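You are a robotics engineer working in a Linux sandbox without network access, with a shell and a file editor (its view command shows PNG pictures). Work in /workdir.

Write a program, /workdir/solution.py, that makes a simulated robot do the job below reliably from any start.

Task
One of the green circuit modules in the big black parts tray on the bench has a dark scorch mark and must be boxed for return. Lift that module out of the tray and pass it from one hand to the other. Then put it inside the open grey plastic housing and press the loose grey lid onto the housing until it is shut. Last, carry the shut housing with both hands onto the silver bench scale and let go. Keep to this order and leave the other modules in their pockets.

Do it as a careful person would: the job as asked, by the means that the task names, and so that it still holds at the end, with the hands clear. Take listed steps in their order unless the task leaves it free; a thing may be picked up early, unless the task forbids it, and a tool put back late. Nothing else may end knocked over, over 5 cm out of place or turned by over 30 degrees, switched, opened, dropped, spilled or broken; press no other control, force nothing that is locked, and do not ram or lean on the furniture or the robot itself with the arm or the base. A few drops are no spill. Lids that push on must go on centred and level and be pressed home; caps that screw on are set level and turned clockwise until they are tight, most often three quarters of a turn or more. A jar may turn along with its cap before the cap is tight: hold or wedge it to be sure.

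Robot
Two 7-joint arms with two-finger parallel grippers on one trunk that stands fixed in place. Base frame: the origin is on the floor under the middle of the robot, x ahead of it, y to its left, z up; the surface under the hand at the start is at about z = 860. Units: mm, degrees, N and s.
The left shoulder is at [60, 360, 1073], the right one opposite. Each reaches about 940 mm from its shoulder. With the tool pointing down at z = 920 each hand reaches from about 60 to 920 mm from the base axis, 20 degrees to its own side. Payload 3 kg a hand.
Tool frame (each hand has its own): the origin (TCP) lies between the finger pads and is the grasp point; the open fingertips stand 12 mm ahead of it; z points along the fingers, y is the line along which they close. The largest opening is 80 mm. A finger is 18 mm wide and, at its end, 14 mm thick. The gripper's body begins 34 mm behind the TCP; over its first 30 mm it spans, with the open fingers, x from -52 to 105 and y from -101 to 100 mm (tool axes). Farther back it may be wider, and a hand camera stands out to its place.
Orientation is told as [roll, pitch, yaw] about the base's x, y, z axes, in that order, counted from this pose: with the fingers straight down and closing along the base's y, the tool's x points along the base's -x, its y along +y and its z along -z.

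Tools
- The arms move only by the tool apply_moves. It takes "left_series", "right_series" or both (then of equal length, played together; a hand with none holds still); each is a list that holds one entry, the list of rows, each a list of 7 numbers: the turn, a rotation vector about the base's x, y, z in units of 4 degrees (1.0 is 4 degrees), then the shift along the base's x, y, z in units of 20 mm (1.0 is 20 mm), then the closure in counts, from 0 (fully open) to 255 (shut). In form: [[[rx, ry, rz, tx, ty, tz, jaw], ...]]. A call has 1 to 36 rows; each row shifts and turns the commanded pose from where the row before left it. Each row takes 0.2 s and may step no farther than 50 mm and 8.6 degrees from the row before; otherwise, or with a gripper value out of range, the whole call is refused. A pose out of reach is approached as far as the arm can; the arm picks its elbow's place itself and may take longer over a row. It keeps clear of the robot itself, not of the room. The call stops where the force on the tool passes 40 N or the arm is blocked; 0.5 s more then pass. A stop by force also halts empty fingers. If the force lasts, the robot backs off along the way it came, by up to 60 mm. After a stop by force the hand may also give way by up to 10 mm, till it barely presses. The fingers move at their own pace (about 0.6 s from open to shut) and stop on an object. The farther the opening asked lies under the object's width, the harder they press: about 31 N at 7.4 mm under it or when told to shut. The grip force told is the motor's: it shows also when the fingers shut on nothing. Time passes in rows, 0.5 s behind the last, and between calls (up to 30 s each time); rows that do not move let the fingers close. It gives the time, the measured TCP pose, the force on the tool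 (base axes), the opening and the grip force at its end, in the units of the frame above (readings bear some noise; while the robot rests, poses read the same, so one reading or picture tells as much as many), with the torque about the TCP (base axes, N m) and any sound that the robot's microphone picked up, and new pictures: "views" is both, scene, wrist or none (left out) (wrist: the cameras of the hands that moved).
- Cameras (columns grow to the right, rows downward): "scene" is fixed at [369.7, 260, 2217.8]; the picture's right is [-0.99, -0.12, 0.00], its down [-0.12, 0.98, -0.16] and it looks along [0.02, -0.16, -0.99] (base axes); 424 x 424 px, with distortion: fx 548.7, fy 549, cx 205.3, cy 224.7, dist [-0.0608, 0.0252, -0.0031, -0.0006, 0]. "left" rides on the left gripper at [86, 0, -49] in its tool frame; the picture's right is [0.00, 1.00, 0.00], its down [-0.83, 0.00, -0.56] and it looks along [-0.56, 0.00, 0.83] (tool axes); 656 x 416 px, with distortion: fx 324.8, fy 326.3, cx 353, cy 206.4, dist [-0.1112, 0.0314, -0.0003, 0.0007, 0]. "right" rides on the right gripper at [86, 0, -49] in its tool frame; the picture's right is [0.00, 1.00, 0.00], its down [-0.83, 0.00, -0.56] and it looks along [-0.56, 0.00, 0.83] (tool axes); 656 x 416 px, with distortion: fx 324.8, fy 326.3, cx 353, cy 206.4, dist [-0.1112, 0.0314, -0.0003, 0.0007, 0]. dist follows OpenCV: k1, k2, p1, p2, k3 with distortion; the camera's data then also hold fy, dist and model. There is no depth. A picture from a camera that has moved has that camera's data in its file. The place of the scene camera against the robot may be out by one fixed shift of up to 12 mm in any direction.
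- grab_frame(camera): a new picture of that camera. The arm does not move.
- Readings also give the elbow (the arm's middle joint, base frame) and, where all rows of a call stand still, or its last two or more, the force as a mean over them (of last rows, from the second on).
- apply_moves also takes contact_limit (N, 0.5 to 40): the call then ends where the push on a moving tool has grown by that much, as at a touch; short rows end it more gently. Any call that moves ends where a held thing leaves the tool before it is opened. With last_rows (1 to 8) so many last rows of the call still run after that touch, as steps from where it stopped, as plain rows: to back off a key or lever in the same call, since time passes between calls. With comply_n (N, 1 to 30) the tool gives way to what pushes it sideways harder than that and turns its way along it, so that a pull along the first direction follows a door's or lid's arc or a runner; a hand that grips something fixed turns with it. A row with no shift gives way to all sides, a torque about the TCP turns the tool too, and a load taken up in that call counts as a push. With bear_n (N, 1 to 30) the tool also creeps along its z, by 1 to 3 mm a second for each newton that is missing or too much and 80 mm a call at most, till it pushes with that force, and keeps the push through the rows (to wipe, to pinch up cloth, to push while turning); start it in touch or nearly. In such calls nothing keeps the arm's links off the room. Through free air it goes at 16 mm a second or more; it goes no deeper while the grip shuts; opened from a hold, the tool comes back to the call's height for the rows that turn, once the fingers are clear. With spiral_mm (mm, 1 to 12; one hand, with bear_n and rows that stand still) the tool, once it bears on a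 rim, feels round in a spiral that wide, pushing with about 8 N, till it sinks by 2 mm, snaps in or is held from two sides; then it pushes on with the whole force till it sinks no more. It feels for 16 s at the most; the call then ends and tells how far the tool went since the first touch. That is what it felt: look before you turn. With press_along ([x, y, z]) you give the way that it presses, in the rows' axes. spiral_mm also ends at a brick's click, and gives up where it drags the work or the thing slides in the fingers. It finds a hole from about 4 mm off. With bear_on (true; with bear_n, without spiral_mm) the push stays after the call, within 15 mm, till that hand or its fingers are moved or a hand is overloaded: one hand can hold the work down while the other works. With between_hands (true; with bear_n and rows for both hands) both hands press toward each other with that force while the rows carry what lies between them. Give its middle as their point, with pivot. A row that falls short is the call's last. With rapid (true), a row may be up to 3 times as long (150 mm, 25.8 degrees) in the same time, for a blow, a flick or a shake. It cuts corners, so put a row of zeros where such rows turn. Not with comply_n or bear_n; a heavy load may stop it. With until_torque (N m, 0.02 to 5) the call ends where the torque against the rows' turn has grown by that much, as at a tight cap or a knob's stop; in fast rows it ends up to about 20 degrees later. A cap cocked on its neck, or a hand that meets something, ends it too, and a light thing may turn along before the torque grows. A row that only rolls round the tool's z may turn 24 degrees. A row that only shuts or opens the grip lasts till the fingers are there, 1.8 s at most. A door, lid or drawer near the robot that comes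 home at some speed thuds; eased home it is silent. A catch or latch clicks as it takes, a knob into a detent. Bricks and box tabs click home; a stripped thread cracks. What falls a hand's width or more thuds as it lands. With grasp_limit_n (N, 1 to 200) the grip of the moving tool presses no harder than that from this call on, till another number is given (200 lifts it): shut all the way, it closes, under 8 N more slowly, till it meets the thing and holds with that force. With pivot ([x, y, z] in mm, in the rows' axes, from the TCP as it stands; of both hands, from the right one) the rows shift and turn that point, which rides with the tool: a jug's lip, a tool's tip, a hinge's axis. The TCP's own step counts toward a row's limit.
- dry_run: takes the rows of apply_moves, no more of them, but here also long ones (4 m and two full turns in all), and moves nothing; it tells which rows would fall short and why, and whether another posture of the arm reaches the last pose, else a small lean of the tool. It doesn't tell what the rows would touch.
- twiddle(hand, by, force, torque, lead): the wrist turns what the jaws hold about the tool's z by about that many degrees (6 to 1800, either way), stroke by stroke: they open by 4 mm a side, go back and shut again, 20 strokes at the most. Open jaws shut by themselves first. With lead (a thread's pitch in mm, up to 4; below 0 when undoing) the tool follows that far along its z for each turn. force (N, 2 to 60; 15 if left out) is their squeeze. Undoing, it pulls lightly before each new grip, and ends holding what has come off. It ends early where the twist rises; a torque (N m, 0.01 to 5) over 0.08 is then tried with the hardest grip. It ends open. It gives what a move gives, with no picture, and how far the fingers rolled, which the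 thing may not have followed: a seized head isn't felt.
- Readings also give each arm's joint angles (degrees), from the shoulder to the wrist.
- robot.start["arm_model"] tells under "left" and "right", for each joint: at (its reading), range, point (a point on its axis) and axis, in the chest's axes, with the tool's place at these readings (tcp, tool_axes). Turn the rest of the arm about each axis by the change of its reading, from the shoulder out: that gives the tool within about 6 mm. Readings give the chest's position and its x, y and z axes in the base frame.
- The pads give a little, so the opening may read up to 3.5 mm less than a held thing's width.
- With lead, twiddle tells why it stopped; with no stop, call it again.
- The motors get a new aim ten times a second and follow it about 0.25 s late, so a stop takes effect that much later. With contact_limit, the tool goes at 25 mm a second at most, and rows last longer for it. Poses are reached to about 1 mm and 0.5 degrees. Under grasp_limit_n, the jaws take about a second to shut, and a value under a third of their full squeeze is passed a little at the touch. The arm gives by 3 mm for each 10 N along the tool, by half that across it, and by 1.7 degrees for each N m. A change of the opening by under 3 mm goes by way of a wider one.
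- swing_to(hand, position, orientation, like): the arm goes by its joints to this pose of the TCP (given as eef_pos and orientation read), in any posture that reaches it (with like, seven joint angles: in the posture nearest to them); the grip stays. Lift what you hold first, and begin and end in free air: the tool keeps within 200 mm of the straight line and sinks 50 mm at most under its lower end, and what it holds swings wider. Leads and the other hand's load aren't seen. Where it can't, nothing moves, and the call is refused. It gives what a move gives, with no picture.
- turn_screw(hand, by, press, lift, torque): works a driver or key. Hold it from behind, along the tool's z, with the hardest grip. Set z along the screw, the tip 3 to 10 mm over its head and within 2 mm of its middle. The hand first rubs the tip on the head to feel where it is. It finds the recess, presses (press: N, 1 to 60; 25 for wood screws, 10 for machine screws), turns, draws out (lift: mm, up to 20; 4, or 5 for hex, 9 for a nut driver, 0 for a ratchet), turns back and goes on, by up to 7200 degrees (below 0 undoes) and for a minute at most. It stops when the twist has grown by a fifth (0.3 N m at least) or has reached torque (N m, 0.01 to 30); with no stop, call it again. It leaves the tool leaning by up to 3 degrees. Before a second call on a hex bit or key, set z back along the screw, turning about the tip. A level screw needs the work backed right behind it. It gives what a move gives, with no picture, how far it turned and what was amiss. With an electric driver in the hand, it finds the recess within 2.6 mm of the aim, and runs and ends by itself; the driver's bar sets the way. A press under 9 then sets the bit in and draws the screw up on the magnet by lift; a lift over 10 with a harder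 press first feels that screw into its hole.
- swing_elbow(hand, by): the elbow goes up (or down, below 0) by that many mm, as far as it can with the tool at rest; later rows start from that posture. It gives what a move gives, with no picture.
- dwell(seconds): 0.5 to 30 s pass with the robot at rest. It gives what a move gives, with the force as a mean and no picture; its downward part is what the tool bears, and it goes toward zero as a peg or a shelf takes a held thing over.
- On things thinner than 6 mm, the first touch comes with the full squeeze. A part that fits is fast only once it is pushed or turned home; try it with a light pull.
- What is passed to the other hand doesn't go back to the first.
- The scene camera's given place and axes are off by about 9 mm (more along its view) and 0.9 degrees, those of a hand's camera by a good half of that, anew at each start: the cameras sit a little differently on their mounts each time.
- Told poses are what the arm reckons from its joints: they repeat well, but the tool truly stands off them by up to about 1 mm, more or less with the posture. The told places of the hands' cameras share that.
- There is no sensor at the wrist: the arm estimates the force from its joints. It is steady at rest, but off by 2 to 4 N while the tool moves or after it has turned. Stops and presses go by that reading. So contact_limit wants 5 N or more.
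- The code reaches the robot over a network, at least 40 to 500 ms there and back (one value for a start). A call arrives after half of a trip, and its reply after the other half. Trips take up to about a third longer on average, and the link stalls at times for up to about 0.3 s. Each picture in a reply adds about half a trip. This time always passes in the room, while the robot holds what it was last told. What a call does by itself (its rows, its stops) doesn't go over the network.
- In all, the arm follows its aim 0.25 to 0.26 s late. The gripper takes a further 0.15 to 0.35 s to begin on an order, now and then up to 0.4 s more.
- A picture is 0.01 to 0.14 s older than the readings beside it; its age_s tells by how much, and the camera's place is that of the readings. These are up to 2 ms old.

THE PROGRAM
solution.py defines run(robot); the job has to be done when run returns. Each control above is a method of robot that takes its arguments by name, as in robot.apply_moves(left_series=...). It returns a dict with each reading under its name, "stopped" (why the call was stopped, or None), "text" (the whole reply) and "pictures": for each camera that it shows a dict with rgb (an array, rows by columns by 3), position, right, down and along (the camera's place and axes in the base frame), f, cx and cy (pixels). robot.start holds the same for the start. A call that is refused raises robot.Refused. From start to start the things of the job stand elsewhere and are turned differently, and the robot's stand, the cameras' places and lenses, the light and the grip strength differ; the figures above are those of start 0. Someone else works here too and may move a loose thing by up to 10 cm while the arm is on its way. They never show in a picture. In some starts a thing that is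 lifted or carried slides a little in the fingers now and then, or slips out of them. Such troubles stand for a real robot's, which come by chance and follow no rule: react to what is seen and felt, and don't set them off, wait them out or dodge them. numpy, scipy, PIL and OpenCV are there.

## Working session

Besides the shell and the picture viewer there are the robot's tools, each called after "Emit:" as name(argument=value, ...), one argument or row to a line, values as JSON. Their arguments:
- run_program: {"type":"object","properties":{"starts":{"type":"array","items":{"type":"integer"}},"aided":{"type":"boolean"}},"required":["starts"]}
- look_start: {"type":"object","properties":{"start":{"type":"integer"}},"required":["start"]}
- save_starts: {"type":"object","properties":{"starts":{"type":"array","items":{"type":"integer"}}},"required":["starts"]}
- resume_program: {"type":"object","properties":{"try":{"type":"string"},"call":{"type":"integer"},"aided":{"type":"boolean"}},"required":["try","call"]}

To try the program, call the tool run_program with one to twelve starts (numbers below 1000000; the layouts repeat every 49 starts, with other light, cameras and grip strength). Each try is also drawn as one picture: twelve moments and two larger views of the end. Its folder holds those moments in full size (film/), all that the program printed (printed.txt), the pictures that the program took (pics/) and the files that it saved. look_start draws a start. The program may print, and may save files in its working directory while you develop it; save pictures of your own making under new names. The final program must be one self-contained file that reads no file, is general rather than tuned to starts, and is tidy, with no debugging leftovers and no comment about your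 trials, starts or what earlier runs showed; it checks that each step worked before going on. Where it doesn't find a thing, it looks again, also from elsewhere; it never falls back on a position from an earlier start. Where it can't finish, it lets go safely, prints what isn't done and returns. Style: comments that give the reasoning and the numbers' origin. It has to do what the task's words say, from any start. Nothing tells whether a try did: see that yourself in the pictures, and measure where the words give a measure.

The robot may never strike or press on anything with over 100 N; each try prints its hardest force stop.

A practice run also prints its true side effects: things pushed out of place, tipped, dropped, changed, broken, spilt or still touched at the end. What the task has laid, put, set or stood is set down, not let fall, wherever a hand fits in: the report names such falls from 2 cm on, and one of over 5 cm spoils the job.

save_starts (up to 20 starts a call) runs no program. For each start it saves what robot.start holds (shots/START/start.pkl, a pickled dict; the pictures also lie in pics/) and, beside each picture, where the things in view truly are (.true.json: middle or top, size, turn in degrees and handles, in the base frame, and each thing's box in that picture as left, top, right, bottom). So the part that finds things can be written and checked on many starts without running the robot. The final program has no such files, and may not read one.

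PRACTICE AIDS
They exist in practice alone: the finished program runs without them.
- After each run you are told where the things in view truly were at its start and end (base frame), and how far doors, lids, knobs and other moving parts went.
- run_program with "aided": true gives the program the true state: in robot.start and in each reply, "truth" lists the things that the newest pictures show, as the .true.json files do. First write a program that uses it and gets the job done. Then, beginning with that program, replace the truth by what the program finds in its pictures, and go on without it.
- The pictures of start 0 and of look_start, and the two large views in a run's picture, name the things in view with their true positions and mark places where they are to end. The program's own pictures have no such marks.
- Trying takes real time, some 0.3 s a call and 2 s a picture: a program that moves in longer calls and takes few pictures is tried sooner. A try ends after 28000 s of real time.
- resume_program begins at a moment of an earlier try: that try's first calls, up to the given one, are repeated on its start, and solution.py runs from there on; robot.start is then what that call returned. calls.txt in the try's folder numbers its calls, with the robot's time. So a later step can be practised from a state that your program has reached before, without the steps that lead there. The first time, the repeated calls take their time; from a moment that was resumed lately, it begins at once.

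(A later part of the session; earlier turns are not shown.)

```bash
cd /workdir; cat src/p5_job.py
```

```text
# ---------------------------------------------------------------- the job

PARK = {LEFT: tip(420, 530, 1100), RIGHT: tip(420, -500, 1100)}
PATIENCE = 16                           # setbacks after which the job is given up
INWARD = {LEFT: -1, RIGHT: 1}           # the way each wrist has most room to turn
CAMERA = np.array([86.0, 0.0, -49.0])   # in the tool frame; it looks 34 degrees toward the fingers

# How to look at each part: from how far and at what tilt (a lid glares from straight above), and
# how high over the bench it may lie.
Look = namedtuple('Look', 'distance tilt heights')
LOOKS = {'module': Look(210, 0, (49,)),
         'housing': Look(210, 0, (0,)),
         'lid': Look(210, 25, (STAND_HEIGHT + LID[2], LID[2])),
         'shut housing': Look(210, 25, (0, SCALE[2])),
         'scale': Look(300, 0, (0,))}
# Yaws and tilts of views from all round. The first three are steep enough to see into the housing.
ROUND = ((0, 0), (60, 20), (140, 20), (0, 35), (-60, 35), (-100, 35), (100, 40), (180, 35))
# Slack of a fit. From a slant the two edges of the housing's rim, 3 apart, are easily mixed up, so
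# such a view only trims what the same camera has measured from above.
NEAR, TRIM = (3, 3, 1.5, 1, 1, 2), (1.2, 1.2, 0.7, 0.3, 0.3, 0.6)

# Walls and floors. The tray's insert is 66 up; it is put lower, as fingers go down to 3 over it.
HOLLOW = {'tray': (26, 60), 'housing': (3, FLOOR)}

Hold = namedtuple('Hold', 'name grip sound')       # not sound once the thing has shifted in the grip


def view(target, distance, yaw, tilt):
    """The tool pose from which the camera sees the target, so many degrees off straight down.

    The target comes 5 degrees over the picture's middle, away from the fingers.
    """
    tool = frame(yaw=yaw, pitch=34 - tilt) @ DOWN
    sight = (frame(yaw=yaw, pitch=5 - tilt) @ DOWN)[:3, 2]
    return frame(*target - distance * sight - tool[:3, :3] @ CAMERA) @ tool


class Job:
    """Each step can be taken up again from whatever state a setback has left."""

    def __init__(self, robot):
        self.arms = Arms(robot)
        self.cameras = {hand: Camera(self.arms, hand) for hand in HANDS}
        self.at = {}                                # where each thing was last seen
        self.fixed = {}                             # boxes of the tray, the tester, the lid's stand
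        self.edge = None                            # x of the bench's near edge
        self.held = {hand: None for hand in HANDS}
        self.lifted = set()                         # things that have left their first place
        self.doubted = None                         # where the housing last failed to show
        self.aim = frame(z=SCALE[2])                # where on the scale the housing is to stand
        self.side = 'module'                        # 'module back' while it lies face down
        self.passed = False                         # whether the module has changed hands
        self.retries = 0                            # setbacks so far; each changes the views a little
        self.fumbles = 0                            # tries in a row to take hold of a thing
        self.steps = ['bearings', 'module', 'lid', 'carry']     # what is still to do

    @property
    def case(self):
        """The name that the housing goes by now."""
        return 'housing' if 'lid' in self.steps else 'shut housing'

    @property
    def eye(self):
        """The hand to look at the housing with: the right, which works at it, unless it is loaded."""
        return LEFT if self.held[RIGHT] else RIGHT

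    # ------------------------------------------------------------ getting about

    def boxes(self, *without):
        """All that stands on the bench."""
        boxes = dict(self.fixed, scale=Box(self.at['scale'], *SCALE[:2] - 15, 15, BENCH + SCALE[2] + 3))
        boxes[self.case] = Box(level(self.at[self.case]), *HOUSING[:2], 0, BENCH + HOUSING[2])
        if 'lid' in self.steps:
            boxes['lid'] = Box(level(self.at['lid']), *LID[:2], 0, self.at['lid'][2, 3])
        in_hand = [hold.name for hold in self.held.values() if hold]
        return {name: box for name, box in boxes.items() if name not in (*without, *in_hand)}

    def along_tray(self):
        """The x of the tray's front and the y of its two ends. The bench is at least that long."""
        tray = self.fixed['tray']
        (x, y), length = tray.pose[:2, 3], tray.half_y + tray.radius
        return x - tray.half_x - tray.radius, y - length, y + length

    def raised(self, hand, pose):
        """The pose lifted, if need be, till the gripper and what it holds can travel."""
        bottom = lowest(pose)
        if self.held[hand]:
            name, grip, _ = self.held[hand]
            bottom = min(bottom, carry(pose @ inv(grip.pose), MODELS[name].points)[:, 2].min() - 10)
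        return up(pose, max(0, TRAVEL - bottom))

    def fly(self, goals):
        """Up, across and down."""
        self.arms.move({hand: [self.raised(hand, self.arms.pose(hand)), self.raised(hand, goal), goal]
                        for hand, goal in goals.items()},
                       step=25 if any(self.held[hand] for hand in goals) else 45)

    def travel(self, hand, goal):
        """Flies there, once the other hand is out of the way."""
        self.park(OTHER[hand])
        if self.arms.wound(hand) > 70 and not self.held[hand]:
            self.park(hand)
        self.fly({hand: goal})

    def park(self, hand):
        pose = PARK[hand]
        if self.held[hand]:     # a load waits over the bench, not over the floor
            _, right_end, left_end = self.along_tray()
            y = left_end + 100 if hand == LEFT else right_end + 130
            pose = self.raised(hand, frame(self.edge + 130, y, BENCH, -90) @ self.held[hand].grip.pose)
        if apart(self.arms.pose(hand), pose)[0] > 20:
            self.fly({hand: pose})
        if not self.held[hand]:
            self.arms.unwind(hand)

    # ------------------------------------------------------------ looking

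    def shot(self, hand):
        """A picture of what lies beyond the hand and its load."""
        shot = self.cameras[hand].shot()
        if self.held[hand]:
            name, grip, _ = self.held[hand]
            shot.cover(self.arms.pose(hand) @ inv(grip.pose), MODELS[name].blocks)
        return shot

    def look_at(self, hand, target, distance, yaw, tilt):
        """A picture from this view, or from the nearest one to it that is in reach."""
        if self.held[hand]:
            distance, tilt = distance + 50, tilt + 15
        elif self.arms.width(hand) < 70:
            self.arms.jaws({hand: 80})
        for lean, turn in itertools.product((0, 15, 30, 45), (0, 30, -30)):
            pose = self.raised(hand, view(target, distance, (yaw + turn) * INWARD[hand], tilt + lean))
            if tilt + lean <= 60 and in_reach(hand, pose):
                with suppress(FellShort):       # a picture tells where it was taken from
                    self.travel(hand, pose)
                return self.shot(hand)
        return None

    def spot(self, name, shot, least):
        """Where a picture, if there is one, shows the thing. Only a module lies in the tray."""
        def allowed(pose):
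            return pose[0, 3] > self.edge and (name == 'module' or clearance(
                frame(*pose[:2, 3], BENCH), np.zeros((1, 3)), [self.fixed['tray'], self.fixed['tester']]) > 25)
        if not shot:
            return []
        if name == 'scale' and 'shut housing' in self.at:
            shot.cover(self.at['shut housing'], MODELS['shut housing'].blocks)
        heights = BENCH + np.array(LOOKS[name].heights)
        if name in self.at:
            heights = sorted(heights, key=lambda z: abs(z - self.at[name][2, 3]))
        return sightings(name, shot, heights, allowed, least)

    def hunches(self, hand, name):
        """Where a thing may be: where it was, then wherever it shows from high over the bench."""
        front, right_end, left_end = self.along_tray()
        xs = [(self.edge + front) / 2] + [front + 130, front + 330] * (name == 'module')
        places = [np.array([x, y, BENCH + 40]) for x in xs for y in np.arange(left_end + 100, right_end, -280)]
        first = {'module': (front + 130, left_end - 180), 'lid': (front - 100, right_end + 260)}
        first = first.get(name, (front - 100, left_end - 100))
        if name in self.at:
            first = self.at[name][:2, 3]
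            yield self.at[name]
        yaw, tilt = ((0, 8), (35, 22), (80, 12))[self.retries % 3]
        for place in sorted(places, key=lambda place: np.linalg.norm(place[:2] - first)):
            yield from self.spot(name, self.look_at(hand, place, 400, yaw, tilt), SLIGHT)[:2]

    def locate(self, hand, name):
        """Finds a thing that lies free, and measures it from close by."""
        distance, tilt, _ = LOOKS[name]
        # Glare and shadow change with the view, so each hunch is looked into from another side.
        aspects = itertools.cycle(((0, tilt), (60, tilt + 18), (120, abs(tilt - 12))))
        for pose, aspect in zip(self.hunches(hand, name), aspects):
            for _ in range(3):
                target = (pose @ frame(z=MODELS[name].face))[:3, 3]
                found = self.spot(name, self.look_at(hand, target, distance, *aspect), GOOD)
                if not found:
                    break
                moved, pose = apart(found[0], pose)[0], found[0]
                if moved < 35:      # else it lay too far out in the picture to be measured well
                    self.at[name] = facing(pose, self.at.get(name, pose)) if name == 'housing' else pose
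                    return self.at[name]
        if name in ('lid', 'housing', 'shut housing') and 'bearings' not in self.steps:
            return self.inspect(hand, name)
        raise Setback(f'the {name} is nowhere to be seen')

    def inspect(self, hand, name):
        """Finds a part that has fallen or been knocked, and so may lean on something or lie face down."""
        sides = [name] + [side for side in ('module', 'module back') if 'module' in name and side != name]
        for shift in ((0, 0, 0), (-130, 0, 0), (0, 150, 0), (0, -150, 0)):     # it may have tumbled
            place = self.at[name][:3, 3] + shift
            for _ in range(2):
                views = filter(None, (self.look_at(hand, place, 240, *aspect) for aspect in ROUND))
                shots = list(itertools.islice(views, 3))
                if not shots:
                    break
                side, (pose, support) = name, confirm(name, self.at[name], shots)
                if support < GOOD:      # not as it was left
                    shots += views
                    for other in sides:
                        found = search(other, shots, place) if support < GOOD else (pose, support)
                        if found[1] > support:
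                            side, (pose, support) = other, found
                if support > FAIR + 0.05:
                    self.at[side] = pose
                    if side == name:
                        return pose
                    self.side = side
                    self.lifted.add(side)
                    raise Setback('the module lies the other way up')
                if not support:
                    break
                place = pose[:3, 3]     # a glimpse from the edge of the pictures is worth a second round
        raise Lost(f'the {name} is nowhere to be seen')

    def track(self, name, shots, slack):
        """Checks that a thing is still about where it was, and measures it anew."""
        pose, support = fit(MODELS[name], self.at[name], shots, slack)
        if support < FAIR:
            raise Setback(f'the {name} is not where it was')
        self.at[name] = pose
        return pose

    def check_housing(self):
        """A last look before the module is given up, in case someone has just moved the housing.

        From so low a neighbour may hide it, so the same place is not doubted twice.
        """
        housing = self.at['housing']
        if self.doubted is None or apart(self.doubted, housing)[0] > 8:
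            if fit(MODELS['housing'], housing, [self.shot(RIGHT)], TRIM)[1] < SLIGHT:
                self.doubted = housing
                raise Setback('the housing is not where it was')

    def in_hand(self, hand, shot, model, slack, least):
        """Where the held thing is. It may have slid, most easily by pivoting between the pads."""
        tool, grip = self.arms.pose(hand), self.held[hand].grip
        fits = [fit(MODELS[model], tool @ frame(pitch=pivot) @ inv(grip.pose), [shot], slack)
                for pivot in (0, -2, 2, -5, 5, -9, 9)]
        # A large pivot is rare, so it has to earn its place: 0.01 more support for each degree.
        pose, support = max(fits, key=lambda pair: pair[1] - 0.01 * apart(pair[0] @ grip.pose, tool)[1])
        if support < least:
            self.distrust(hand)
        return pose

    def distrust(self, hand):
        """Calls for the load to be laid down and gripped afresh."""
        self.held[hand] = self.held[hand]._replace(sound=False)
        raise Setback(f'the {self.held[hand].name} has shifted in the {hand} hand')

    def check_room(self, goal):
        """A load that sits askew in the right hand calls for a pose that the plan has not cleared."""
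        grip = self.held[RIGHT].grip
        if room(RIGHT, goal, grip.opening, self.boxes('housing').values()) < 0:
            self.distrust(RIGHT)

    def get_bearings(self):
        """Learns the bench, the cameras' places on their mounts, and where the things are."""
        for x, y in ((450, 300), (500, 400), (420, 200)):
            overview = self.look_at(LEFT, np.array([x, y, BENCH]), 480, 0, 8)
            if overview and furniture(overview):
                break
        else:
            raise Setback('the tray and the tester cannot be made out')
        self.edge, self.fixed = furniture(overview)
        for hand in (hand for hand in HANDS if self.cameras[hand].mount is None):
            housing = self.locate(hand, 'housing')
            shots = [self.look_at(hand, up(housing, HOUSING[2])[:3, 3], *aspect)
                     for aspect in ((210, 0, 0), (200, 40, 0), (210, 80, 0), (250, 0, 30), (250, 165, 25))]
            self.cameras[hand].mount = find_mount([shot for shot in shots if shot], housing)
        # Again with the camera's true place, and aimed so that the fingers hide none of the fronts.
        overview = self.look_at(LEFT, np.array([self.edge + 190, 300, BENCH]), 480, 0, 8)
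        self.edge, self.fixed = overview and furniture(overview) or (self.edge, self.fixed)
        # The lid lies on a roll of tape, 115 across, whose middle is within 20 of its own.
        self.fixed['stand'] = Box(level(self.locate(RIGHT, 'lid')), 0, 20, 58, BENCH + STAND_HEIGHT)
        self.locate(LEFT, 'scale')

    # ------------------------------------------------------------ taking hold and letting go
< truncated lines 281-443 >
...t
        between the pads while it is lowered about that edge and the hand comes upright.
        """
        def tool(angle):
            # The arc is 2 wider than the pads' distance from the edge, which is drawn, not pushed.
            pads = (frame(y=-56, roll=angle) @ frame(-16, 98, 5))[:3, 3]
            return tip(*pads, -90, -60 * (angle - 8) / 56) @ frame(z=12)
        arc = np.array([tool(angle) for angle in range(64, 7, -8)])
        spot = self.bare_spot(hand, [TAB._replace(pose=pose) for pose in arc[::7]] + [next_grip])
        # In mid-swing the module hangs 96 straight down.
        here = self.arms.pose(hand)
        self.arms.move({hand: [up(here, TRAVEL + 100 - here[2, 3])]}, step=15)
        self.travel(hand, up(spot @ arc[0], TRAVEL + 100 - (spot @ arc[0])[2, 3]))
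        self.arms.move({hand: [up(spot @ arc[0], 25)]}, step=12)
        self.arms.feel({hand: [spot @ arc[0]]})
        self.check_hold(hand)
        self.arms.jaws({hand: 0}, squeeze=6)
        self.arms.play(self.arms.rows({hand: [self.arms.pose(hand), *spot @ arc[1:]]}, 4))
        self.held[hand], self.side, self.at['module'] = None, 'module', spot
        self.arms.jaws({hand: TAB.opening})
        self.arms.move({hand: [up(self.arms.pose(hand), 45)]}, step=12)

    def pick_module(self, hand, grip):
        if self.side == 'module back':
            self.pick(hand, self.side, TAB)
            self.turn_over(hand, grip)
        self.pick(hand, 'module', grip)

    def pass_over(self):
        """The right hand takes the module from the left, low over the barest part of the bench."""
        # Farther left than y = 120, the right arm comes too near the left one.
        spots = np.array([frame(x, y, BENCH + 85, -90) for x in np.arange(self.edge + 80, 560, 20)
                          for y in range(-140, 121, 20)])
        boxes, board = self.boxes().values(), outline(43, 56)
        free = np.min([clearance(spots, board, boxes), room(LEFT, spots @ CONNECTOR.pose, CONNECTOR.opening, boxes),
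                       room(RIGHT, spots @ NOTCH.pose, NOTCH.opening, boxes)], 0)
        bare = np.minimum(clearance(up(spots, -85), board, boxes), 40)
        spot = spots[np.argmax(10 * np.minimum(free, 20) + bare - 0.05 * np.abs(spots[:, 1, 3] - 20))]
        self.travel(LEFT, spot @ CONNECTOR.pose)
        self.arms.jaws({RIGHT: NOTCH.opening})
        outlook = spot @ view(np.array([0, -10, 10]), 210, 180, 55)
        self.fly({RIGHT: outlook})
        self.check_hold(LEFT)
        module = self.in_hand(LEFT, self.shot(RIGHT), 'module', (2, 2, 2, 2.5, 3, 2), SLIGHT)
        entry = module @ frame(50, 0, 12) @ NOTCH.pose
        self.arms.move({RIGHT: [entry]}, step=20)
        try:
            # The open jaws clear the board by only 3 a side, so they are aimed again from here.
            module, _ = fit(MODELS['module side'], module, [self.shot(RIGHT)], (1, 1, 1, 0.7, 0.7, 0.5))
            if self.arms.feel({RIGHT: [module @ frame(32) @ NOTCH.pose, module @ NOTCH.pose]}) > 3:
                raise Setback('the right fingers met something on their way to the module')
            self.shut_on(RIGHT, 'module', NOTCH)
        except Setback:
            self.arms.move({RIGHT: [module @ frame(32) @ NOTCH.pose, entry, outlook]}, step=12)
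            raise
        self.passed, self.held[LEFT] = True, None
        self.arms.jaws({LEFT: CONNECTOR.opening})
        self.arms.move({LEFT: [module @ frame(-30, 0, 25) @ CONNECTOR.pose,
                               module @ frame(-70, 0, 60) @ CONNECTOR.pose]}, step=12)
        self.check_hold(RIGHT)

    def put_module_in(self):
        self.travel(RIGHT, up(self.at['housing'] @ SEAT @ NOTCH.pose, 80))
        # From 65 away a millimetre is five pixels, so even the true pose finds little support.
        module = self.in_hand(RIGHT, self.cameras[RIGHT].shot(), 'module side', (2, 1.5, 2, 1, 3, 1), 0.22)
        goal = self.track('housing', [self.shot(RIGHT)], TRIM) @ SEAT @ inv(module) @ self.arms.pose(RIGHT)
        self.check_room(goal)
        self.arms.move({RIGHT: [up(goal, 48)]}, step=12)
        # A touch within 12 of the goal is the floor: the rim would be met some 30 sooner.
        if self.arms.feel({RIGHT: [up(goal, 40), up(goal, -0.5)]}, limit=5) > 12:
            raise Setback('the module met the housing on its way in')
        self.check_housing()
        self.let_go(RIGHT)
        self.at['module'] = up(self.at['housing'], FLOOR)

    def module_is_in(self):
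        module = self.inspect(RIGHT, 'module')
        if module[2, 3] > BENCH + FLOOR + 5 or tilt_of(module) > 4:
            return False
        self.at['housing'] = facing(self.locate(RIGHT, 'housing'), module)
        return apart(module, up(self.at['housing'], FLOOR))[0] < 10

    def box_module(self):
        if not self.passed:
            if 'module' not in self.lifted:
                self.locate(RIGHT, 'housing')
                self.make_room()
            self.pick_module(LEFT, CONNECTOR)
            self.pass_over()
        elif not self.held[RIGHT] and self.side == 'module' and self.module_is_in():
            return
        else:       # once passed, the module stays with the right hand
            self.pick_module(RIGHT, NOTCH)
            self.locate(LEFT, 'housing')
            self.make_room()
        self.put_module_in()
        if not self.module_is_in():
            raise Setback('the module does not lie in the housing')

    # ------------------------------------------------------------ the lid

    def put_lid_on(self):
        """The lid fits within a millimetre, so the housing is made to line itself up.

        The corner farthest from the hand goes down first, 3.5 wide of the walls, while the rest of
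        the skirt (7 deep) is still over them. It is drawn against both walls, and draws the
        housing along by some 5 while the lid comes level.
        """
        self.travel(RIGHT, self.at['housing'] @ frame(0, -60, SHUT + 85) @ WINDOW.pose)
        lid = self.in_hand(RIGHT, self.cameras[RIGHT].shot(), 'lid', (2, 2, 2, 2.5, 2, 1), FAIR)
        grip = inv(lid) @ self.arms.pose(RIGHT)
        shut = up(level(self.track('housing', [self.shot(RIGHT)], TRIM)), SHUT + 0.8)
        corner = frame(-52, -65, -LID[2])
        tilted = corner @ twist([0, 0, 0, 2.5, -3.1, 0]) @ inv(corner)
        hooked = shut @ frame(-3.5, -3.5, 2.2) @ tilted @ grip
        self.check_room(shut @ grip)
        self.arms.move({RIGHT: [up(hooked, 85), up(hooked, 18)]}, step=15)
        if self.arms.feel({RIGHT: [up(hooked, 12), hooked]}) > 3:
            raise Setback('the lid met the housing too soon')
        self.arms.move({RIGHT: [shut @ frame(4, 4, 2.2) @ tilted @ grip]}, step=2)
        self.arms.move({RIGHT: [shut @ frame(6, 6, 1.5) @ grip]}, step=1)
        if self.arms.feel({RIGHT: [shut @ frame(6, 6, -9) @ grip]}, step=1) < 2:
            raise Setback('there is no housing under the lid')
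        self.let_go(RIGHT, rise=25)
        self.at['housing'] = self.at['housing'] @ DRAWN
        self.at['lid'] = up(level(self.at['housing']), SHUT)

    def press_lid(self, ground):
        """Presses on the lid's middle till it snaps (at some 8 N). Tells how proud it then stands."""
        press = frame(*self.at['lid'][:2, 3], ground + SHUT, yaw_of(self.at['lid'])) @ tip(0, 0, 0, -90, 18)
        self.arms.jaws({RIGHT: 0})
        if apart(self.arms.pose(RIGHT), press)[0] > 90:
            self.travel(RIGHT, up(press, 30))
        for force in (18, 32):
            self.arms.move({RIGHT: [up(press, 18)]}, step=15)
            self.arms.feel({RIGHT: [up(press, -14)]}, limit=force)
            proud = lowest(self.arms.pose(RIGHT), 0) - ground - SHUT
            if self.arms.sound == 'snap' or abs(proud) > 4:
                break
        self.arms.move({RIGHT: [up(press, 40)]}, step=15)
        return proud

    def shut_lid(self):
        if 'lid' not in self.lifted:
            self.make_room()
            self.pick(RIGHT, 'lid', WINDOW)
        elif self.held[RIGHT] or self.arms.sound != 'snap':
            self.pick(RIGHT, 'lid', WINDOW)
            self.locate(LEFT, 'housing')
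            self.make_room()
        if self.held[RIGHT]:
            self.put_lid_on()
        proud = self.press_lid(BENCH)
        if self.arms.sound != 'snap' and abs(proud) > 2:    # perched on the walls, it stands 6 proud
            raise Setback('the lid is not shut')
        self.at['shut housing'] = up(level(self.at['lid']), -SHUT)

    # ------------------------------------------------------------ onto the scale

    def corners_held(self):
        """For each hand, whether it holds. The pads meet a corner at 16 to 28; on nothing they shut."""
        return [8 < self.arms.width(hand) < CORNER_WIDTH + 8 for hand in HANDS]

    def scale_is_under(self, housing, hands):
        shots = [self.shot(hand) for hand in hands]
        for shot in shots:
            shot.cover(housing, MODELS['shut housing'].blocks)
        return fit(MODELS['scale'], self.at['scale'], shots, NEAR)[1] > FAIR

    def carry_over(self):
        housing, boxes = self.at['shut housing'], self.boxes('shut housing')
        plan = (plan_carry(level(housing), self.at['scale'], boxes, ENOUGH)
                or plan_carry(level(housing), self.at['scale'], boxes, SCANT))
        if not plan:
            raise Setback('there is no way to carry the housing to the scale')

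        def tools(*poses):
            return {hand: [pose @ plan.grips[hand] for pose in poses] for hand in HANDS}

        def bear(*poses, step):
            """Rows from the planned pose, not the measured one: the arms give under the squeeze."""
            return not self.arms.play(self.arms.rows(tools(*poses), step)) and all(self.corners_held())

        def here():
            return level(self.arms.pose(RIGHT) @ inv(plan.grips[RIGHT]))
        self.aim = inv(self.at['scale']) @ plan.end
        open_wide = {hand: CORNER_WIDTH + 24 for hand in HANDS}
        self.arms.jaws(open_wide)
        self.park(RIGHT)        # the two arms will be close, so both set out from a good posture
        self.travel(RIGHT, up(housing, 95) @ plan.grips[RIGHT] @ frame(25))
        self.fly({LEFT: up(housing, 95) @ plan.grips[LEFT] @ frame(25)})
        housing = level(self.track('shut housing', [self.shot(hand) for hand in HANDS], NEAR))
        self.arms.move(tools(up(housing, 50)), step=15)
        if self.arms.feel(tools(up(housing, 42), housing)) > 3:
            raise Setback('the fingers met something beside the housing')
        # The slanting walls wedge the hands apart. At 12 N the jaws hold ten times the weight.
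        self.arms.jaws({hand: 0 for hand in HANDS}, squeeze=12)
        way = [up(housing, LIFT), *plan.way[1:]]
        if all(self.corners_held()) and self.arms.sound != 'pop' and bear(housing, way[0], step=8):
            if bear(*way, step=16) and self.scale_is_under(way[-1], HANDS) and self.arms.sound != 'pop':
                bear(way[-1], plan.end, step=3)
            elif all(self.corners_held()):      # back, to look for the scale or to see to the lid
                reached = np.argmin([apart(here(), pose)[0] for pose in way])
                if bear(here(), *way[reached::-1], step=16):
                    bear(way[0], housing, step=3)
        if any(self.corners_held()) and here()[2, 3] > BENCH + SCALE[2] + 5:    # stopped in mid-air
            self.arms.feel({hand: [up(self.arms.pose(hand), BENCH - here()[2, 3])] for hand in HANDS}, limit=8)
        self.at['shut housing'] = here()
        self.arms.jaws(open_wide)
        self.arms.move({hand: [up(self.arms.pose(hand), 60)] for hand in HANDS}, step=8)
        self.fly(PARK)

    def is_on_scale(self):
        """Whether the housing stands flat on the plate, where it was meant to. Both are seen anew."""
        housing = self.locate(LEFT, 'shut housing')
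        if housing[2, 3] < BENCH + SCALE[2] / 2 or not self.scale_is_under(housing, [LEFT]):
            self.locate(LEFT, 'scale')
        off = inv(self.at['scale'] @ self.aim) @ housing
        return np.hypot(*off[:2, 3]) < 14 and abs(off[2, 3]) < SCALE[2] / 3 and tilt_of(off) < 4

    def keep_shut(self):
        """Presses the lid home again if it was heard to come open."""
        if self.arms.sound == 'pop':
            housing = self.locate(RIGHT, 'shut housing')
            self.at['lid'] = up(housing, SHUT)
            self.press_lid(BENCH + SCALE[2] * (housing[2, 3] > BENCH + SCALE[2] / 2))
        if self.arms.sound == 'pop':
            raise Setback('the lid has come open')

    def weigh(self):
        self.keep_shut()
        if not self.is_on_scale():
            self.make_room()
            self.carry_over()
            self.keep_shut()
            if not self.is_on_scale():
                raise Setback('the housing does not stand on the scale')
        self.fly(PARK)

    # ------------------------------------------------------------ setbacks

    def back_off(self):
        """Lifts both hands by the same height, so that neither runs into the other."""
        self.note_losses()
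        if self.held[LEFT] and self.held[LEFT].name == self.case:
            self.let_go(LEFT)
        poses = {hand: self.arms.pose(hand) for hand in HANDS}
        rise = max(self.raised(hand, pose)[2, 3] - pose[2, 3] for hand, pose in poses.items())
        self.arms.play(self.arms.rows({hand: [pose, up(pose, rise + 1)] for hand, pose in poses.items()}, 12))
        self.note_losses()

    def start_over(self, again):
        """After a setback. The same one again may lie with the grip, so that is then renewed."""
        self.retries += 1
        self.back_off()
        if again and self.held[RIGHT]:
            self.held[RIGHT] = self.held[RIGHT]._replace(sound=False)

    def give_up(self):
        for hand in HANDS:
            if self.held[hand]:
                self.set_down(hand, self.held[hand].grip)
        self.fly(PARK)


def run(robot):
    job = Job(robot)
    work = {'bearings': (job.get_bearings, 'finding the parts'),
            'module': (job.box_module, 'passing the module and putting it in the housing'),
            'lid': (job.shut_lid, 'shutting the lid'),
            'carry': (job.weigh, 'carrying the housing onto the scale')}
    setbacks, patience = [], PATIENCE
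    while patience > -3:        # three more goes at letting go safely
        try:
            if setbacks:
                job.start_over(again=setbacks[-2:-1] == setbacks[-1:])
            while job.steps and patience > 0:
                work[job.steps[0]][0]()
                job.steps.pop(0)
            if job.steps:
                job.give_up()
            break
        except (Setback, robot.Refused) as why:
            print('Setback:', why)
            setbacks.append(str(why))
            patience -= min(PATIENCE // 3, patience) if isinstance(why, Lost) else 1
    if job.steps:
        print('Not done:', '; '.join(work[step][1] for step in job.steps))
```

```bash
cd /workdir; sed -n 278,446p src/p5_job.py
```

```text
        self.locate(LEFT, 'scale')

    # ------------------------------------------------------------ taking hold and letting go

    def note_losses(self):
        """A thing that has left the fingers lies somewhere under where it was."""
        for hand, hold in self.held.items():
            if hold and self.arms.width(hand) < 2:
                pose = level(self.arms.pose(hand) @ inv(hold.grip.pose))
                self.at[hold.name] = up(pose, min(0, BENCH + 55 - pose[2, 3]))
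                self.held[hand] = None

    def check_hold(self, hand):
        name = self.held[hand].name
        self.note_losses()
        if not self.held[hand]:
            raise Setback(f'the {name} has slipped out of the {hand} hand')

    def shut_on(self, hand, name, grip):
        """Shuts the jaws (or spreads them), and undoes that unless they stop where they should."""
        self.arms.jaws({hand: 0 if grip.width < grip.opening else grip.width + 7})
        if abs(self.arms.width(hand) - grip.width) > 3:
            self.arms.jaws({hand: grip.opening})
            raise Setback(f'the {hand} hand has missed the {name}')
        self.held[hand] = Hold(name, grip, True)

    def grasp(self, hand, name, grip, hover):
        """Comes down on a thing that has just been located, after a last look from close by."""
        self.arms.jaws({hand: grip.opening})
        self.travel(hand, up(self.at[name] @ frame(z=28) @ grip.pose, hover - 28))
        shot = self.shot(hand)
        thing = self.track(name, [shot], NEAR) if squareness(shot, self.at[name]) > 0.6 else self.at[name]
        self.arms.move({hand: [thing @ frame(z=28) @ grip.pose]}, step=15)
        if self.arms.feel({hand: [thing @ frame(z=20) @ grip.pose, thing @ grip.pose]}) > 4.5:
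            raise Setback(f'the fingers met something on their way to the {name}')
        self.shut_on(hand, name, grip)

    def let_go(self, hand, rise=45):
        self.check_hold(hand)
        (name, grip, _), self.held[hand] = self.held[hand], None
        self.at[name] = level(self.arms.pose(hand) @ inv(grip.pose))
        self.arms.jaws({hand: grip.opening})
        self.arms.move({hand: [up(self.arms.pose(hand), rise)]}, step=12)

    def around(self, name):
        """The boxes round a loose part. The tray or the housing is hollow if the part lies in it.

        Fingers go down to 1 over what the part lies on, so that is put 4 lower.
        """
        boxes = []
        for other, box in dict(self.boxes(name), bench=Box(np.eye(4), 2000, 2000, 0, BENCH)).items():
            if clearance(frame(*self.at[name][:2, 3], BENCH - 1), np.zeros((1, 3)), [box]) > 0:
                boxes.append(box)
            else:
                boxes += hollow(box, *HOLLOW[other]) if other in HOLLOW else [box._replace(top=box.top - 4)]
        return boxes

    def shove(self, hand, name):
        """Draws a part off what it leans on or lies against, with the fingertips on its middle."""
        pose, boxes = self.at[name], self.around(name)
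        shifts = np.array([frame(55 * np.cos(a), 55 * np.sin(a)) for a in np.arange(16) * np.pi / 8])
        ends = shifts @ frame(*pose[:2, 3], BENCH, yaw_of(pose))
        walls = [box for box in boxes if box.top > carry(pose, MODELS[name].points)[:, 2].min() + 5]
        # Of the ways that leave it in the open and over the bench, the one downhill.
        merit = np.minimum(clearance(ends, outline(43, 56), walls), 40) + shifts[:, :2, 3] @ pose[:2, 2]
        shift = shifts[np.argmax(np.where(ends[:, 0, 3] > self.edge + 60, merit, -np.inf))]
        middle = (pose @ frame(z=MODELS[name].face))[:3, 3]
        touch = max((tip(*middle, yaw, pitch) for pitch in (0, 20, -20, 40) for yaw in range(0, 360, 30)),
                    key=lambda tool: min(room(hand, np.array([up(tool, 10), shift @ tool]), 0, boxes).min(), 12))
        self.arms.jaws({hand: 0})
        self.travel(hand, up(touch, 35))
        if self.arms.feel({hand: [up(touch, -8)]}) > 1:
            here = self.arms.pose(hand)
            self.arms.play(self.arms.rows({hand: [here, shift @ here]}, 2), bear_n=8, contact_limit=18)

    def take_up(self, hand, name, grips):
        """Lifts a thing by the first of the grips if that has room, else by the best of the others."""
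        pose = self.inspect(hand, name) if name in self.lifted else self.locate(hand, name)
        way = np.array([pose, pose @ frame(z=28)])
        rooms = np.array([room(hand, way @ grip.pose, grip.opening, self.around(name)).min() for grip in grips])
        if name in self.lifted and (rooms.max() < 0 or self.fumbles % 5 == 4):
            self.fumbles += 1
            self.shove(hand, name)
            raise Setback(f'there was no room to take hold of the {name}')
        # The more upright the hand, in the room and on the thing, the surer its hold.
        merit = np.minimum(rooms, 12) + [0.05 * (tilt_of(pose @ grip.pose) + tilt_of(grip.pose)) for grip in grips]
        merit[0] += 100 * (rooms[0] > 0)
        choices = [grips[i] for i in np.argsort(-merit) if rooms[i] >= min(0, rooms.max())]
        self.fumbles += 1
        self.grasp(hand, name, choices[(self.fumbles - 1) // 2 % len(choices)], hover=65)      # each gets two tries
        self.fumbles = 0
        self.lifted.add(name)
        self.arms.move({hand: [up(self.arms.pose(hand), 25)]}, step=6)
        self.check_hold(hand)

    def bare_spot(self, hand, grips):
        """A pose on the bench near by, where a part and the hand at all these grips have room."""
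        front, right_end, left_end = self.along_tray()
        spots = np.array([frame(x, y, BENCH, yaw) for x in np.arange(self.edge + 75, front - 60, 25)
                          for y in np.arange(right_end + 70, left_end, 25) for yaw in range(0, 360, 30)])
        boxes = self.boxes().values()
        free = np.min([clearance(spots, outline(*LID[:2]), boxes),
                       *(room(hand, spots @ grip.pose, grip.opening, boxes) for grip in grips)], 0)
        distance = np.linalg.norm(spots[:, :3, 3] - self.arms.pose(hand)[:3, 3], axis=1)
        return spots[np.argmax(np.minimum(free, 20) - 0.01 * distance)]

    def set_down(self, hand, next_grip):
        """Lays the load on the bench, where the next grip will have room."""
        name, grip, _ = self.held[hand]
        underside = {'module': 0, 'module back': 20, 'lid': LID[2]}[name]
        goal = up(self.bare_spot(hand, [grip, next_grip]), underside) @ grip.pose
        self.travel(hand, up(goal, 40))
        self.arms.feel({hand: [up(goal, -1)]})
        self.let_go(hand)

    def pick(self, hand, name, grip):
        """Sees to it that the hand holds the thing by this very grip."""
        if not self.held[hand]:
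            self.take_up(hand, name, [grip, *SPARE_GRIPS[name]])
        if self.held[hand].grip is not grip or not self.held[hand].sound:
            self.set_down(hand, grip)
            self.take_up(hand, name, [grip])

    # ------------------------------------------------------------ making room

    def slide_needed(self):
        """A slide that makes room at the housing, or None if it can stay where it is."""
        housing, scale, boxes = level(self.at[self.case]), self.at['scale'], self.boxes(self.case)
        # Till the module is in, either end of the housing can be the connector's.
        halves = np.array([housing, housing @ frame(yaw=180)][:2 if 'module' in self.steps else 1])
        # Room for all steps at once saves a later slide; in a tight spot, take them one by one.
        trials = [(self.steps[:count], ENOUGH) for count in range(len(self.steps), 0, -1)]
        for steps, wanted in [*trials, (self.steps[:1], SCANT)]:
            work = work_room(halves, steps, scale, boxes)
            if work.max() >= wanted:
                self.at[self.case] = self.at[self.case] @ frame(yaw=180 * work.argmax())
                return None
            slide = (plan_slide(housing, steps, scale, boxes, self.edge, wanted + AMPLE - ENOUGH)
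                     or plan_slide(housing, steps, scale, boxes, self.edge, wanted + 2))
            if slide:
                return slide
        raise Setback('there is no room to work at the housing')

    def make_room(self):
        """Slides the housing along the bench, if it stands too near something for the hands."""
        for _ in range(3):
            slide = self.slide_needed()
            if not slide:
                return
            grip, way = slide
            self.grasp(LEFT, self.case, grip, hover=90)
            # Bearing down by a millimetre (3 N) keeps the housing on the bench.
            short = self.arms.feel({LEFT: [up(pose @ grip.pose, -1) for pose in way[1:]]}, limit=15)
            self.let_go(LEFT)
            if short > 6:       # it has met something, so the neighbours may have been moved
                self.locate(LEFT, 'scale')
            self.locate(self.eye, self.case)
        raise Setback('the housing will not go where there is room')

    # ------------------------------------------------------------ the module

    def turn_over(self, hand, next_grip):
        """Turns the module face up, like a page.

        The hand swings it over till it stands on its far edge at 64 degrees; the camera, which is
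        then underneath, allows no more. There the grip is eased, so that the module can pivot
        between the pads while it is lowered about that edge and the hand comes upright.
        """
        def tool(angle):
```

```bash
cd /workdir; cat src/p1_geo.py src/p2_arms.py
```

```text
"""Box the scorched module, shut the housing and carry it onto the bench scale.

Lengths are in mm and angles in degrees. Poses are 4x4 matrices in the base frame.
"""
import itertools
import re
from collections import namedtuple
from contextlib import suppress

import cv2
import numpy as np
import scipy.fft
from scipy.ndimage import gaussian_filter, gaussian_filter1d, map_coordinates
from scipy.optimize import least_squares
from scipy.spatial.transform import Rotation

LEFT, RIGHT = 'left', 'right'
HANDS = (LEFT, RIGHT)
OTHER = {LEFT: RIGHT, RIGHT: LEFT}
BENCH = 860.0


class Setback(Exception):
    """A step did not go as planned; the job looks afresh and goes on from what it sees."""


class FellShort(Setback):
    """An arm could not quite reach a pose."""


class Lost(Setback):
    """A part that fell was searched for in vain. That takes many minutes, so it is not repeated often."""


# ---------------------------------------------------------------- poses

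inv = np.linalg.inv
DOWN = np.diag([-1.0, 1.0, -1.0, 1.0])      # the tool at orientation [0, 0, 0]


def frame(x=0.0, y=0.0, z=0.0, yaw=0.0, pitch=0.0, roll=0.0):
    pose = np.eye(4)
    pose[:3, :3] = Rotation.from_euler('xyz', [roll, pitch, yaw], degrees=True).as_matrix()
    pose[:3, 3] = x, y, z
    return pose


def twist(step):
    """The pose of a shift and a rotation vector, six numbers."""
    pose = np.eye(4)
    pose[:3, :3] = Rotation.from_rotvec(step[3:], degrees=True).as_matrix()
    pose[:3, 3] = step[:3]
    return pose


def untwist(pose):
    return np.r_[pose[:3, 3], Rotation.from_matrix(pose[:3, :3]).as_rotvec(degrees=True)]


def apart(one, other):
    """Distance and angle between two poses."""
    step = untwist(inv(one) @ other)
    return np.linalg.norm(step[:3]), np.linalg.norm(step[3:])


def tip(x, y, z, yaw=0.0, pitch=0.0):
    """The tool with the middle of its fingertips (12 ahead of the TCP) at x, y, z.

    At yaw 0 the camera is on the -x side; a positive pitch raises it.
    """
    return frame(x, y, z, yaw, pitch) @ DOWN @ frame(z=-12)


def up(pose, height):
    return frame(z=height) @ pose


def carry(pose, points):
    """Points given in a frame, or in each of several, told in that frame's parent."""
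    return points @ np.swapaxes(pose[..., :3, :3], -1, -2) + pose[..., None, :3, 3]


def wrap(angle):
    return (angle + 180) % 360 - 180


def yaw_of(pose):
    return np.degrees(np.arctan2(pose[1, 0], pose[0, 0]))


def tilt_of(pose):
    return np.degrees(np.arccos(np.clip(pose[2, 2], -1, 1)))


def level(pose):
    return frame(*pose[:3, 3], yaw_of(pose))


def facing(pose, other):
    """The pose or its half turn, whichever is nearer the other: the open housing looks alike in both."""
    return pose if pose[:3, 0] @ other[:3, 0] > 0 else pose @ frame(yaw=180)


def way_between(start, end, bow=0.0):
    """Level poses from one to another, on a line that bows out along x by so much."""
    turn = wrap(yaw_of(end) - yaw_of(start))
    return np.array([frame(*start[:3, 3] + share * (end[:3, 3] - start[:3, 3])
                           + (bow * np.sin(np.pi * share), 0, 0), yaw_of(start) + share * turn)
                     for share in np.linspace(0, 1, 9)])


# ---------------------------------------------------------------- the parts and how they are held
# Sizes are those of the parts themselves. Each frame lies under the middle of its part, the
# lid's on top of it. The module's connector and the lid's window are both on the +y side.

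HOUSING = np.array([51.0, 64.0, 38.0])      # half width, half length, height
LID = np.array([55.0, 68.0, 10.0])
SCALE = np.array([85.0, 110.0, 18.0])
FLOOR = 4.0                                 # the housing's floor
SHUT = 41.5                                 # top of the shut lid: the walls and its plate
TARE_BUTTON = np.array([55.0, -85.5, 18.0])
TRAY_HEIGHT, TESTER_HEIGHT, STAND_HEIGHT = 105.0, 73.0, 48.0
TRAVEL = BENCH + TRAY_HEIGHT + 25           # what is higher than this passes over all on the bench

Grip = namedtuple('Grip', 'pose opening width')     # tool in the part's frame, jaws open, jaws shut

# The connector (44 x 16, top at 30) is all that stands out of a pocket (17 deep). Holding its -x
# end and leaning that way leaves the notched side of the board free for the other hand.
CONNECTOR = Grip(tip(-28, 43, 20, 0, -14), 30, 15.6)
# The board is 86 x 112, but only 74 across from its notch: the one span that the jaws can take.
NOTCH = Grip(tip(28, -18.5, 4, 180, -17), 80, 73.5)
# One finger in the lid's window, the other on its edge. The camera is raised clear of the tray.
WINDOW = Grip(tip(33.5, 45.6, -5, -90, 18), 56, 43.0)
# Of a module that lies face down: across the tab beside the notch, leaning far out to turn it over.
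TAB = Grip(tip(16, 40, 5, 90, 56) @ frame(z=12), 68, 54.0)


def variants(pitches, *grips):
    """Grips either way round and at each pitch, raised by as much as a fingertip's corner then dips."""
    return [Grip(tip(x, y, z + 8 * abs(np.sin(np.radians(pitch))), yaw + half, pitch), opening, width)
            for pitch in pitches for x, y, z, yaw, opening, width in grips for half in (0, 180)]


# Grips by which a part that has slipped out can be moved to where those above have room. It may
# lean on something, so a pitch lets the hand stay upright. They go across or along the connector,
# across the tab or from the notch; from the lid's window to its side or its end, or spread in it.
PITCHES = (0, 18, -18, 36, -36)
LID_GRIPS = (33.5, 44.5, -6, 90, 56, 43.0), (-15, 62.2, -6, 0, 22, 11.5), (-16, 44.3, -5.5, 90, 10, 25.0)
SPARE_GRIPS = {
    'module': variants(PITCHES, *((x, 43, 18, 0, 30, 15.6) for x in (-15, -28, -2)),
                       (-15.6, 43, 16, 90, 60, 45.5), (-16, 38, 2, 90, 68, 54.0), (28, -18.5, 2, 0, 80, 73.5)),
    'module back': variants(PITCHES, (16, 38, -3, 90, 68, 54.0), (-28, -18.5, 0, 0, 80, 73.5)),
    'lid': variants(PITCHES[:3], *LID_GRIPS)}

# A finger (14 thick) does not fit in the 4.5 gap between module and wall. So the module goes in
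# +y edge first, tilted just so far that the finger on its -y edge stays over the wall. With the
# low edge at y = 52, the tilted connector and the high edge both clear the walls by about 3.
SEAT = frame(-41.5, 53, FLOOR) @ twist([0, 0, 0, -13.5, -7.5, 0]) @ frame(43, -56, 0)


# ---------------------------------------------------------------- room for the arms

SHOULDER = {LEFT: np.array([60.0, 360.0, 1073.0]), RIGHT: np.array([60.0, -360.0, 1073.0])}
# An obstacle: a rectangle, grown all round by a radius, that stands up to a z in the base frame.
Box = namedtuple('Box', 'pose half_x half_y radius top')


def hand_points(opening):
    """Points on the hull of the gripper, in the tool frame."""
    def swept(profile, ys):
        return [(x, y, z) for x, z in profile for y in ys]
    pad = opening / 2
    points = swept([(-9, 12), (9, 12), (-9, -5), (9, -5)], (-pad - 14, -pad, pad, pad + 14))
    points += swept([(-11, -23), (11, -23)], (-pad - 25, pad + 25))
    points += swept([(s * x, z) for s in (-1, 1) for x, z in ((17, -34), (27, -55), (32, -80))],
                    np.linspace(-101, 101, 9))                                   # body
    points += swept([(-52, -45), (-52, -83)], (-17, 17))                         # block at its back
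    points += swept([(90, -47), (72, -56), (110, -70), (90, -83)], (-25, 0, 25))  # camera
    points += [(50 * np.cos(a), 50 * np.sin(a), z)
               for a in np.arange(8) * np.pi / 4 for z in (-105, -170)]          # wrist
    return np.array(points, float)


def lowest(pose, opening=80):
    return carry(pose, hand_points(opening))[:, 2].min()


def outline(half_x, half_y, z=0.0):
    """Points round a rectangle, about 25 apart."""
    xs, ys = (np.linspace(-half, half, int(half / 12) + 2) for half in (half_x, half_y))
    return np.array([(x, y, z) for x in xs for y in ys if abs(x) == half_x or abs(y) == half_y])


def outside(excess):
    """Signed distance from a box, given by how much each coordinate exceeds the box's."""
    return np.linalg.norm(np.maximum(excess, 0), axis=-1) + np.minimum(excess.max(-1), 0)


def clearance(poses, points, boxes):
    """For each pose, the least distance from the points that it carries to any of the boxes.

    Heights are known twice as well as places on the bench, so a gap overhead counts double.
    """
    least = np.full(np.shape(poses)[:-2], 200.0)
    for box in boxes:
        local = carry(inv(box.pose) @ poses, points)
        out = np.abs(local[..., :2]) - (box.half_x, box.half_y)
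        out = np.stack([outside(out) - box.radius, 2 * (local[..., 2] + box.pose[2, 3] - box.top)], -1)
        least = np.minimum(least, outside(out).min(-1))
    return least


def hollow(box, wall, floor):
    """An open box as its four walls, of this thickness, and a floor so high over the bench."""
    x, y = box.half_x + box.radius, box.half_y + box.radius
    return [box._replace(top=BENCH + floor),
            *(Box(box.pose @ frame(x=side * (x - wall / 2)), wall / 2, y, 0, box.top) for side in (-1, 1)),
            *(Box(box.pose @ frame(y=side * (y - wall / 2)), x, wall / 2, 0, box.top) for side in (-1, 1))]


def wrist_of(hand, poses):
    """The last joint's place and the wrist's middle (207 behind the TCP, then 88 aside)."""
    along = poses[..., :3, 2]
    joint = poses[..., :3, 3] - 207 * along
    aside = SHOULDER[hand] - joint
    aside -= (aside * along).sum(-1, keepdims=True) * along
    return joint, joint + 88 * aside / np.linalg.norm(aside, axis=-1, keepdims=True)


def in_reach(hand, poses):
    """Whether the arm can take these poses in its natural posture, elbow up.

    Stretched, shoulder and wrist are 719 apart. The last joint ranges from -209 to 119, which
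    leaves a gap of 16 to each side of 135; 20 more allow for where the arm puts its elbow.
    """
    joint, wrist = wrist_of(hand, poses)
    stretch = np.linalg.norm(wrist - SHOULDER[hand], axis=-1)
    x, y = ((poses[..., :3, axis] * (wrist - joint)).sum(-1) for axis in (0, 1))
    roll = np.degrees(np.arctan2(y, x)) * (1 if hand == LEFT else -1)
    return (stretch > 200) & (stretch < 708) & (np.abs(wrap(roll - 135)) > 36)


def room(hand, poses, opening, boxes):
    """The gripper's clearance at these poses; far below zero where the arm cannot get there."""
    # The robot holds the hand 150 off the other shoulder and its upper arm, and the wrist's middle 260.
    shoulder = SHOULDER[OTHER[hand]]
    least = np.minimum(clearance(poses, hand_points(opening), [*boxes, Box(frame(*shoulder), 0, 0, 150, 2000)]),
                       np.linalg.norm(wrist_of(hand, poses)[1] - shoulder, axis=-1) - 260)
    return np.where(in_reach(hand, poses), least, -200.0)


# ---------------------------------------------------------------- moving the arms

def split(hand, pose):
    """An orientation as a lean (rotation vector) and a yaw that lies in the last joint's range."""
    along = pose[:3, 2]
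    axis = np.cross([0, 0, -1], along)
    sine = np.linalg.norm(axis)
    lean = axis / max(sine, 1e-9) * np.degrees(np.arctan2(sine, -along[2]))
    bearing = pose[:2, 3] - SHOULDER[hand][:2]
    middle = np.degrees(np.arctan2(bearing[1], bearing[0])) + (-45 if hand == LEFT else 45)
    yaw = yaw_of(twist([0, 0, 0, *-lean]) @ pose @ DOWN)
    return np.r_[lean, middle + wrap(yaw - middle)]


def join(place, angles):
    return twist([*place, *angles[:3]]) @ frame(yaw=angles[3]) @ DOWN


class Arms:
    """Turns poses into rows, and keeps the latest readings."""

    def __init__(self, robot):
        self.robot = robot
        self.now = robot.start
        self.jaw = {hand: 0 for hand in HANDS}
        self.sound = None   # the last that was heard of the lid: 'snap' as it shuts, 'pop' as it opens

    def pose(self, hand):
        roll, pitch, yaw = self.now[hand + '_orientation']
        return frame(*self.now[hand + '_eef_pos'], yaw, pitch, roll) @ DOWN

    def width(self, hand):
        return self.now[hand + '_gripper_width']

    def listen(self, reply):
        for sound in re.findall('snap|pop', reply['text'].partition('heard:')[2].partition('\n')[0]):
            self.sound = sound
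        return reply

    def rows(self, ways, step):
        """Rows through each hand's poses, at most step mm and 7.5 degrees (of 8.6 allowed) each.

        Down among the things it is 8 mm at most: a stop comes 0.25 s late, and the 10 mm that are
        then still to come add 33 N to the 40 at which the robot stops.
        """
        rows = {hand: [] for hand in ways}
        for leg in range(len(next(iter(ways.values()))) - 1):
            ends = {hand: [np.r_[pose[:3, 3], split(hand, pose)] for pose in way[leg:leg + 2]]
                    for hand, way in ways.items()}
            pace = min(step, 8) if any(lowest(way[leg + 1]) < TRAVEL - 5 for way in ways.values()) else step
            count = int(np.ceil(max(max(np.linalg.norm((b - a)[:3]) / pace,
                                        (np.linalg.norm((b - a)[3:6]) + abs((b - a)[6])) / 7.5)
                                    for a, b in ends.values())))
            for hand, (a, b) in ends.items():
                poses = [join(point[:3], point[3:]) for point in np.linspace(a, b, count + 1)]
                for before, after in zip(poses, poses[1:]):
                    turn = untwist(after @ inv(before))[3:]
                    shift = after[:3, 3] - before[:3, 3]
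                    rows[hand].append([*(turn / 4).tolist(), *(shift / 20).tolist(), self.jaw[hand]])
        return rows

    def play(self, rows, **options):
        """Plays rows, 36 to a call, and tells why the robot stopped early, if it did."""
        for first in range(0, len(next(iter(rows.values()))), 36):
            series = {hand + '_series': [rows[hand][first:first + 36]] for hand in rows}
            self.now = self.listen(self.robot.apply_moves(**series, **options))
            if self.now['stopped']:
                return self.now['stopped']
        return None

    def move(self, ways, step=40):
        """Takes each hand through its poses, where nothing is to be met."""
        stopped = self.play(self.rows({hand: [self.pose(hand), *ways[hand]] for hand in ways}, step))
        if stopped:
            raise Setback(f'a move was stopped ({stopped})')
        for hand, way in ways.items():
            distance, angle = apart(self.pose(hand), way[-1])
            if distance > 8 or angle > 4:
                raise FellShort(f'the {hand} hand fell short by {distance:.0f} mm')

    def feel(self, ways, limit=6, step=2.5):
        """Goes through the poses till a touch, and returns how many mm were left to go.

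        A stop comes 0.25 s late, which at 2.5 a row is 3 mm, or some 10 N more.
        """
        self.play(self.rows({hand: [self.pose(hand), *ways[hand]] for hand in ways}, step),
                  contact_limit=limit)
        return max(apart(self.pose(hand), way[-1])[0] for hand, way in ways.items())

    def wound(self, hand):
        """The arm picks its own elbow, and over many moves its third joint can wind up to a stop."""
        return abs(self.now[hand + '_joint angles'][2])

    def unwind(self, hand):
        """Swings a parked arm back to the posture with the elbow on top and that joint at zero."""
        if self.wound(hand) > 25:
            self.now = self.listen(self.robot.swing_to(
                hand=hand, position=list(self.now[hand + '_eef_pos']),
                orientation=list(self.now[hand + '_orientation']), like=[-23, -28, 0, 141, 0, 68, -23]))

    def jaws(self, openings, squeeze=200):
        """Sets the openings (0: shut and squeeze). The fingers need up to 0.75 + 0.6 s for it."""
        for hand, opening in openings.items():
            self.jaw[hand] = round(255 * (1 - opening / 80))
        self.play({hand: [[0] * 6 + [self.jaw[hand]]] * 6 for hand in openings}, grasp_limit_n=squeeze)
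```

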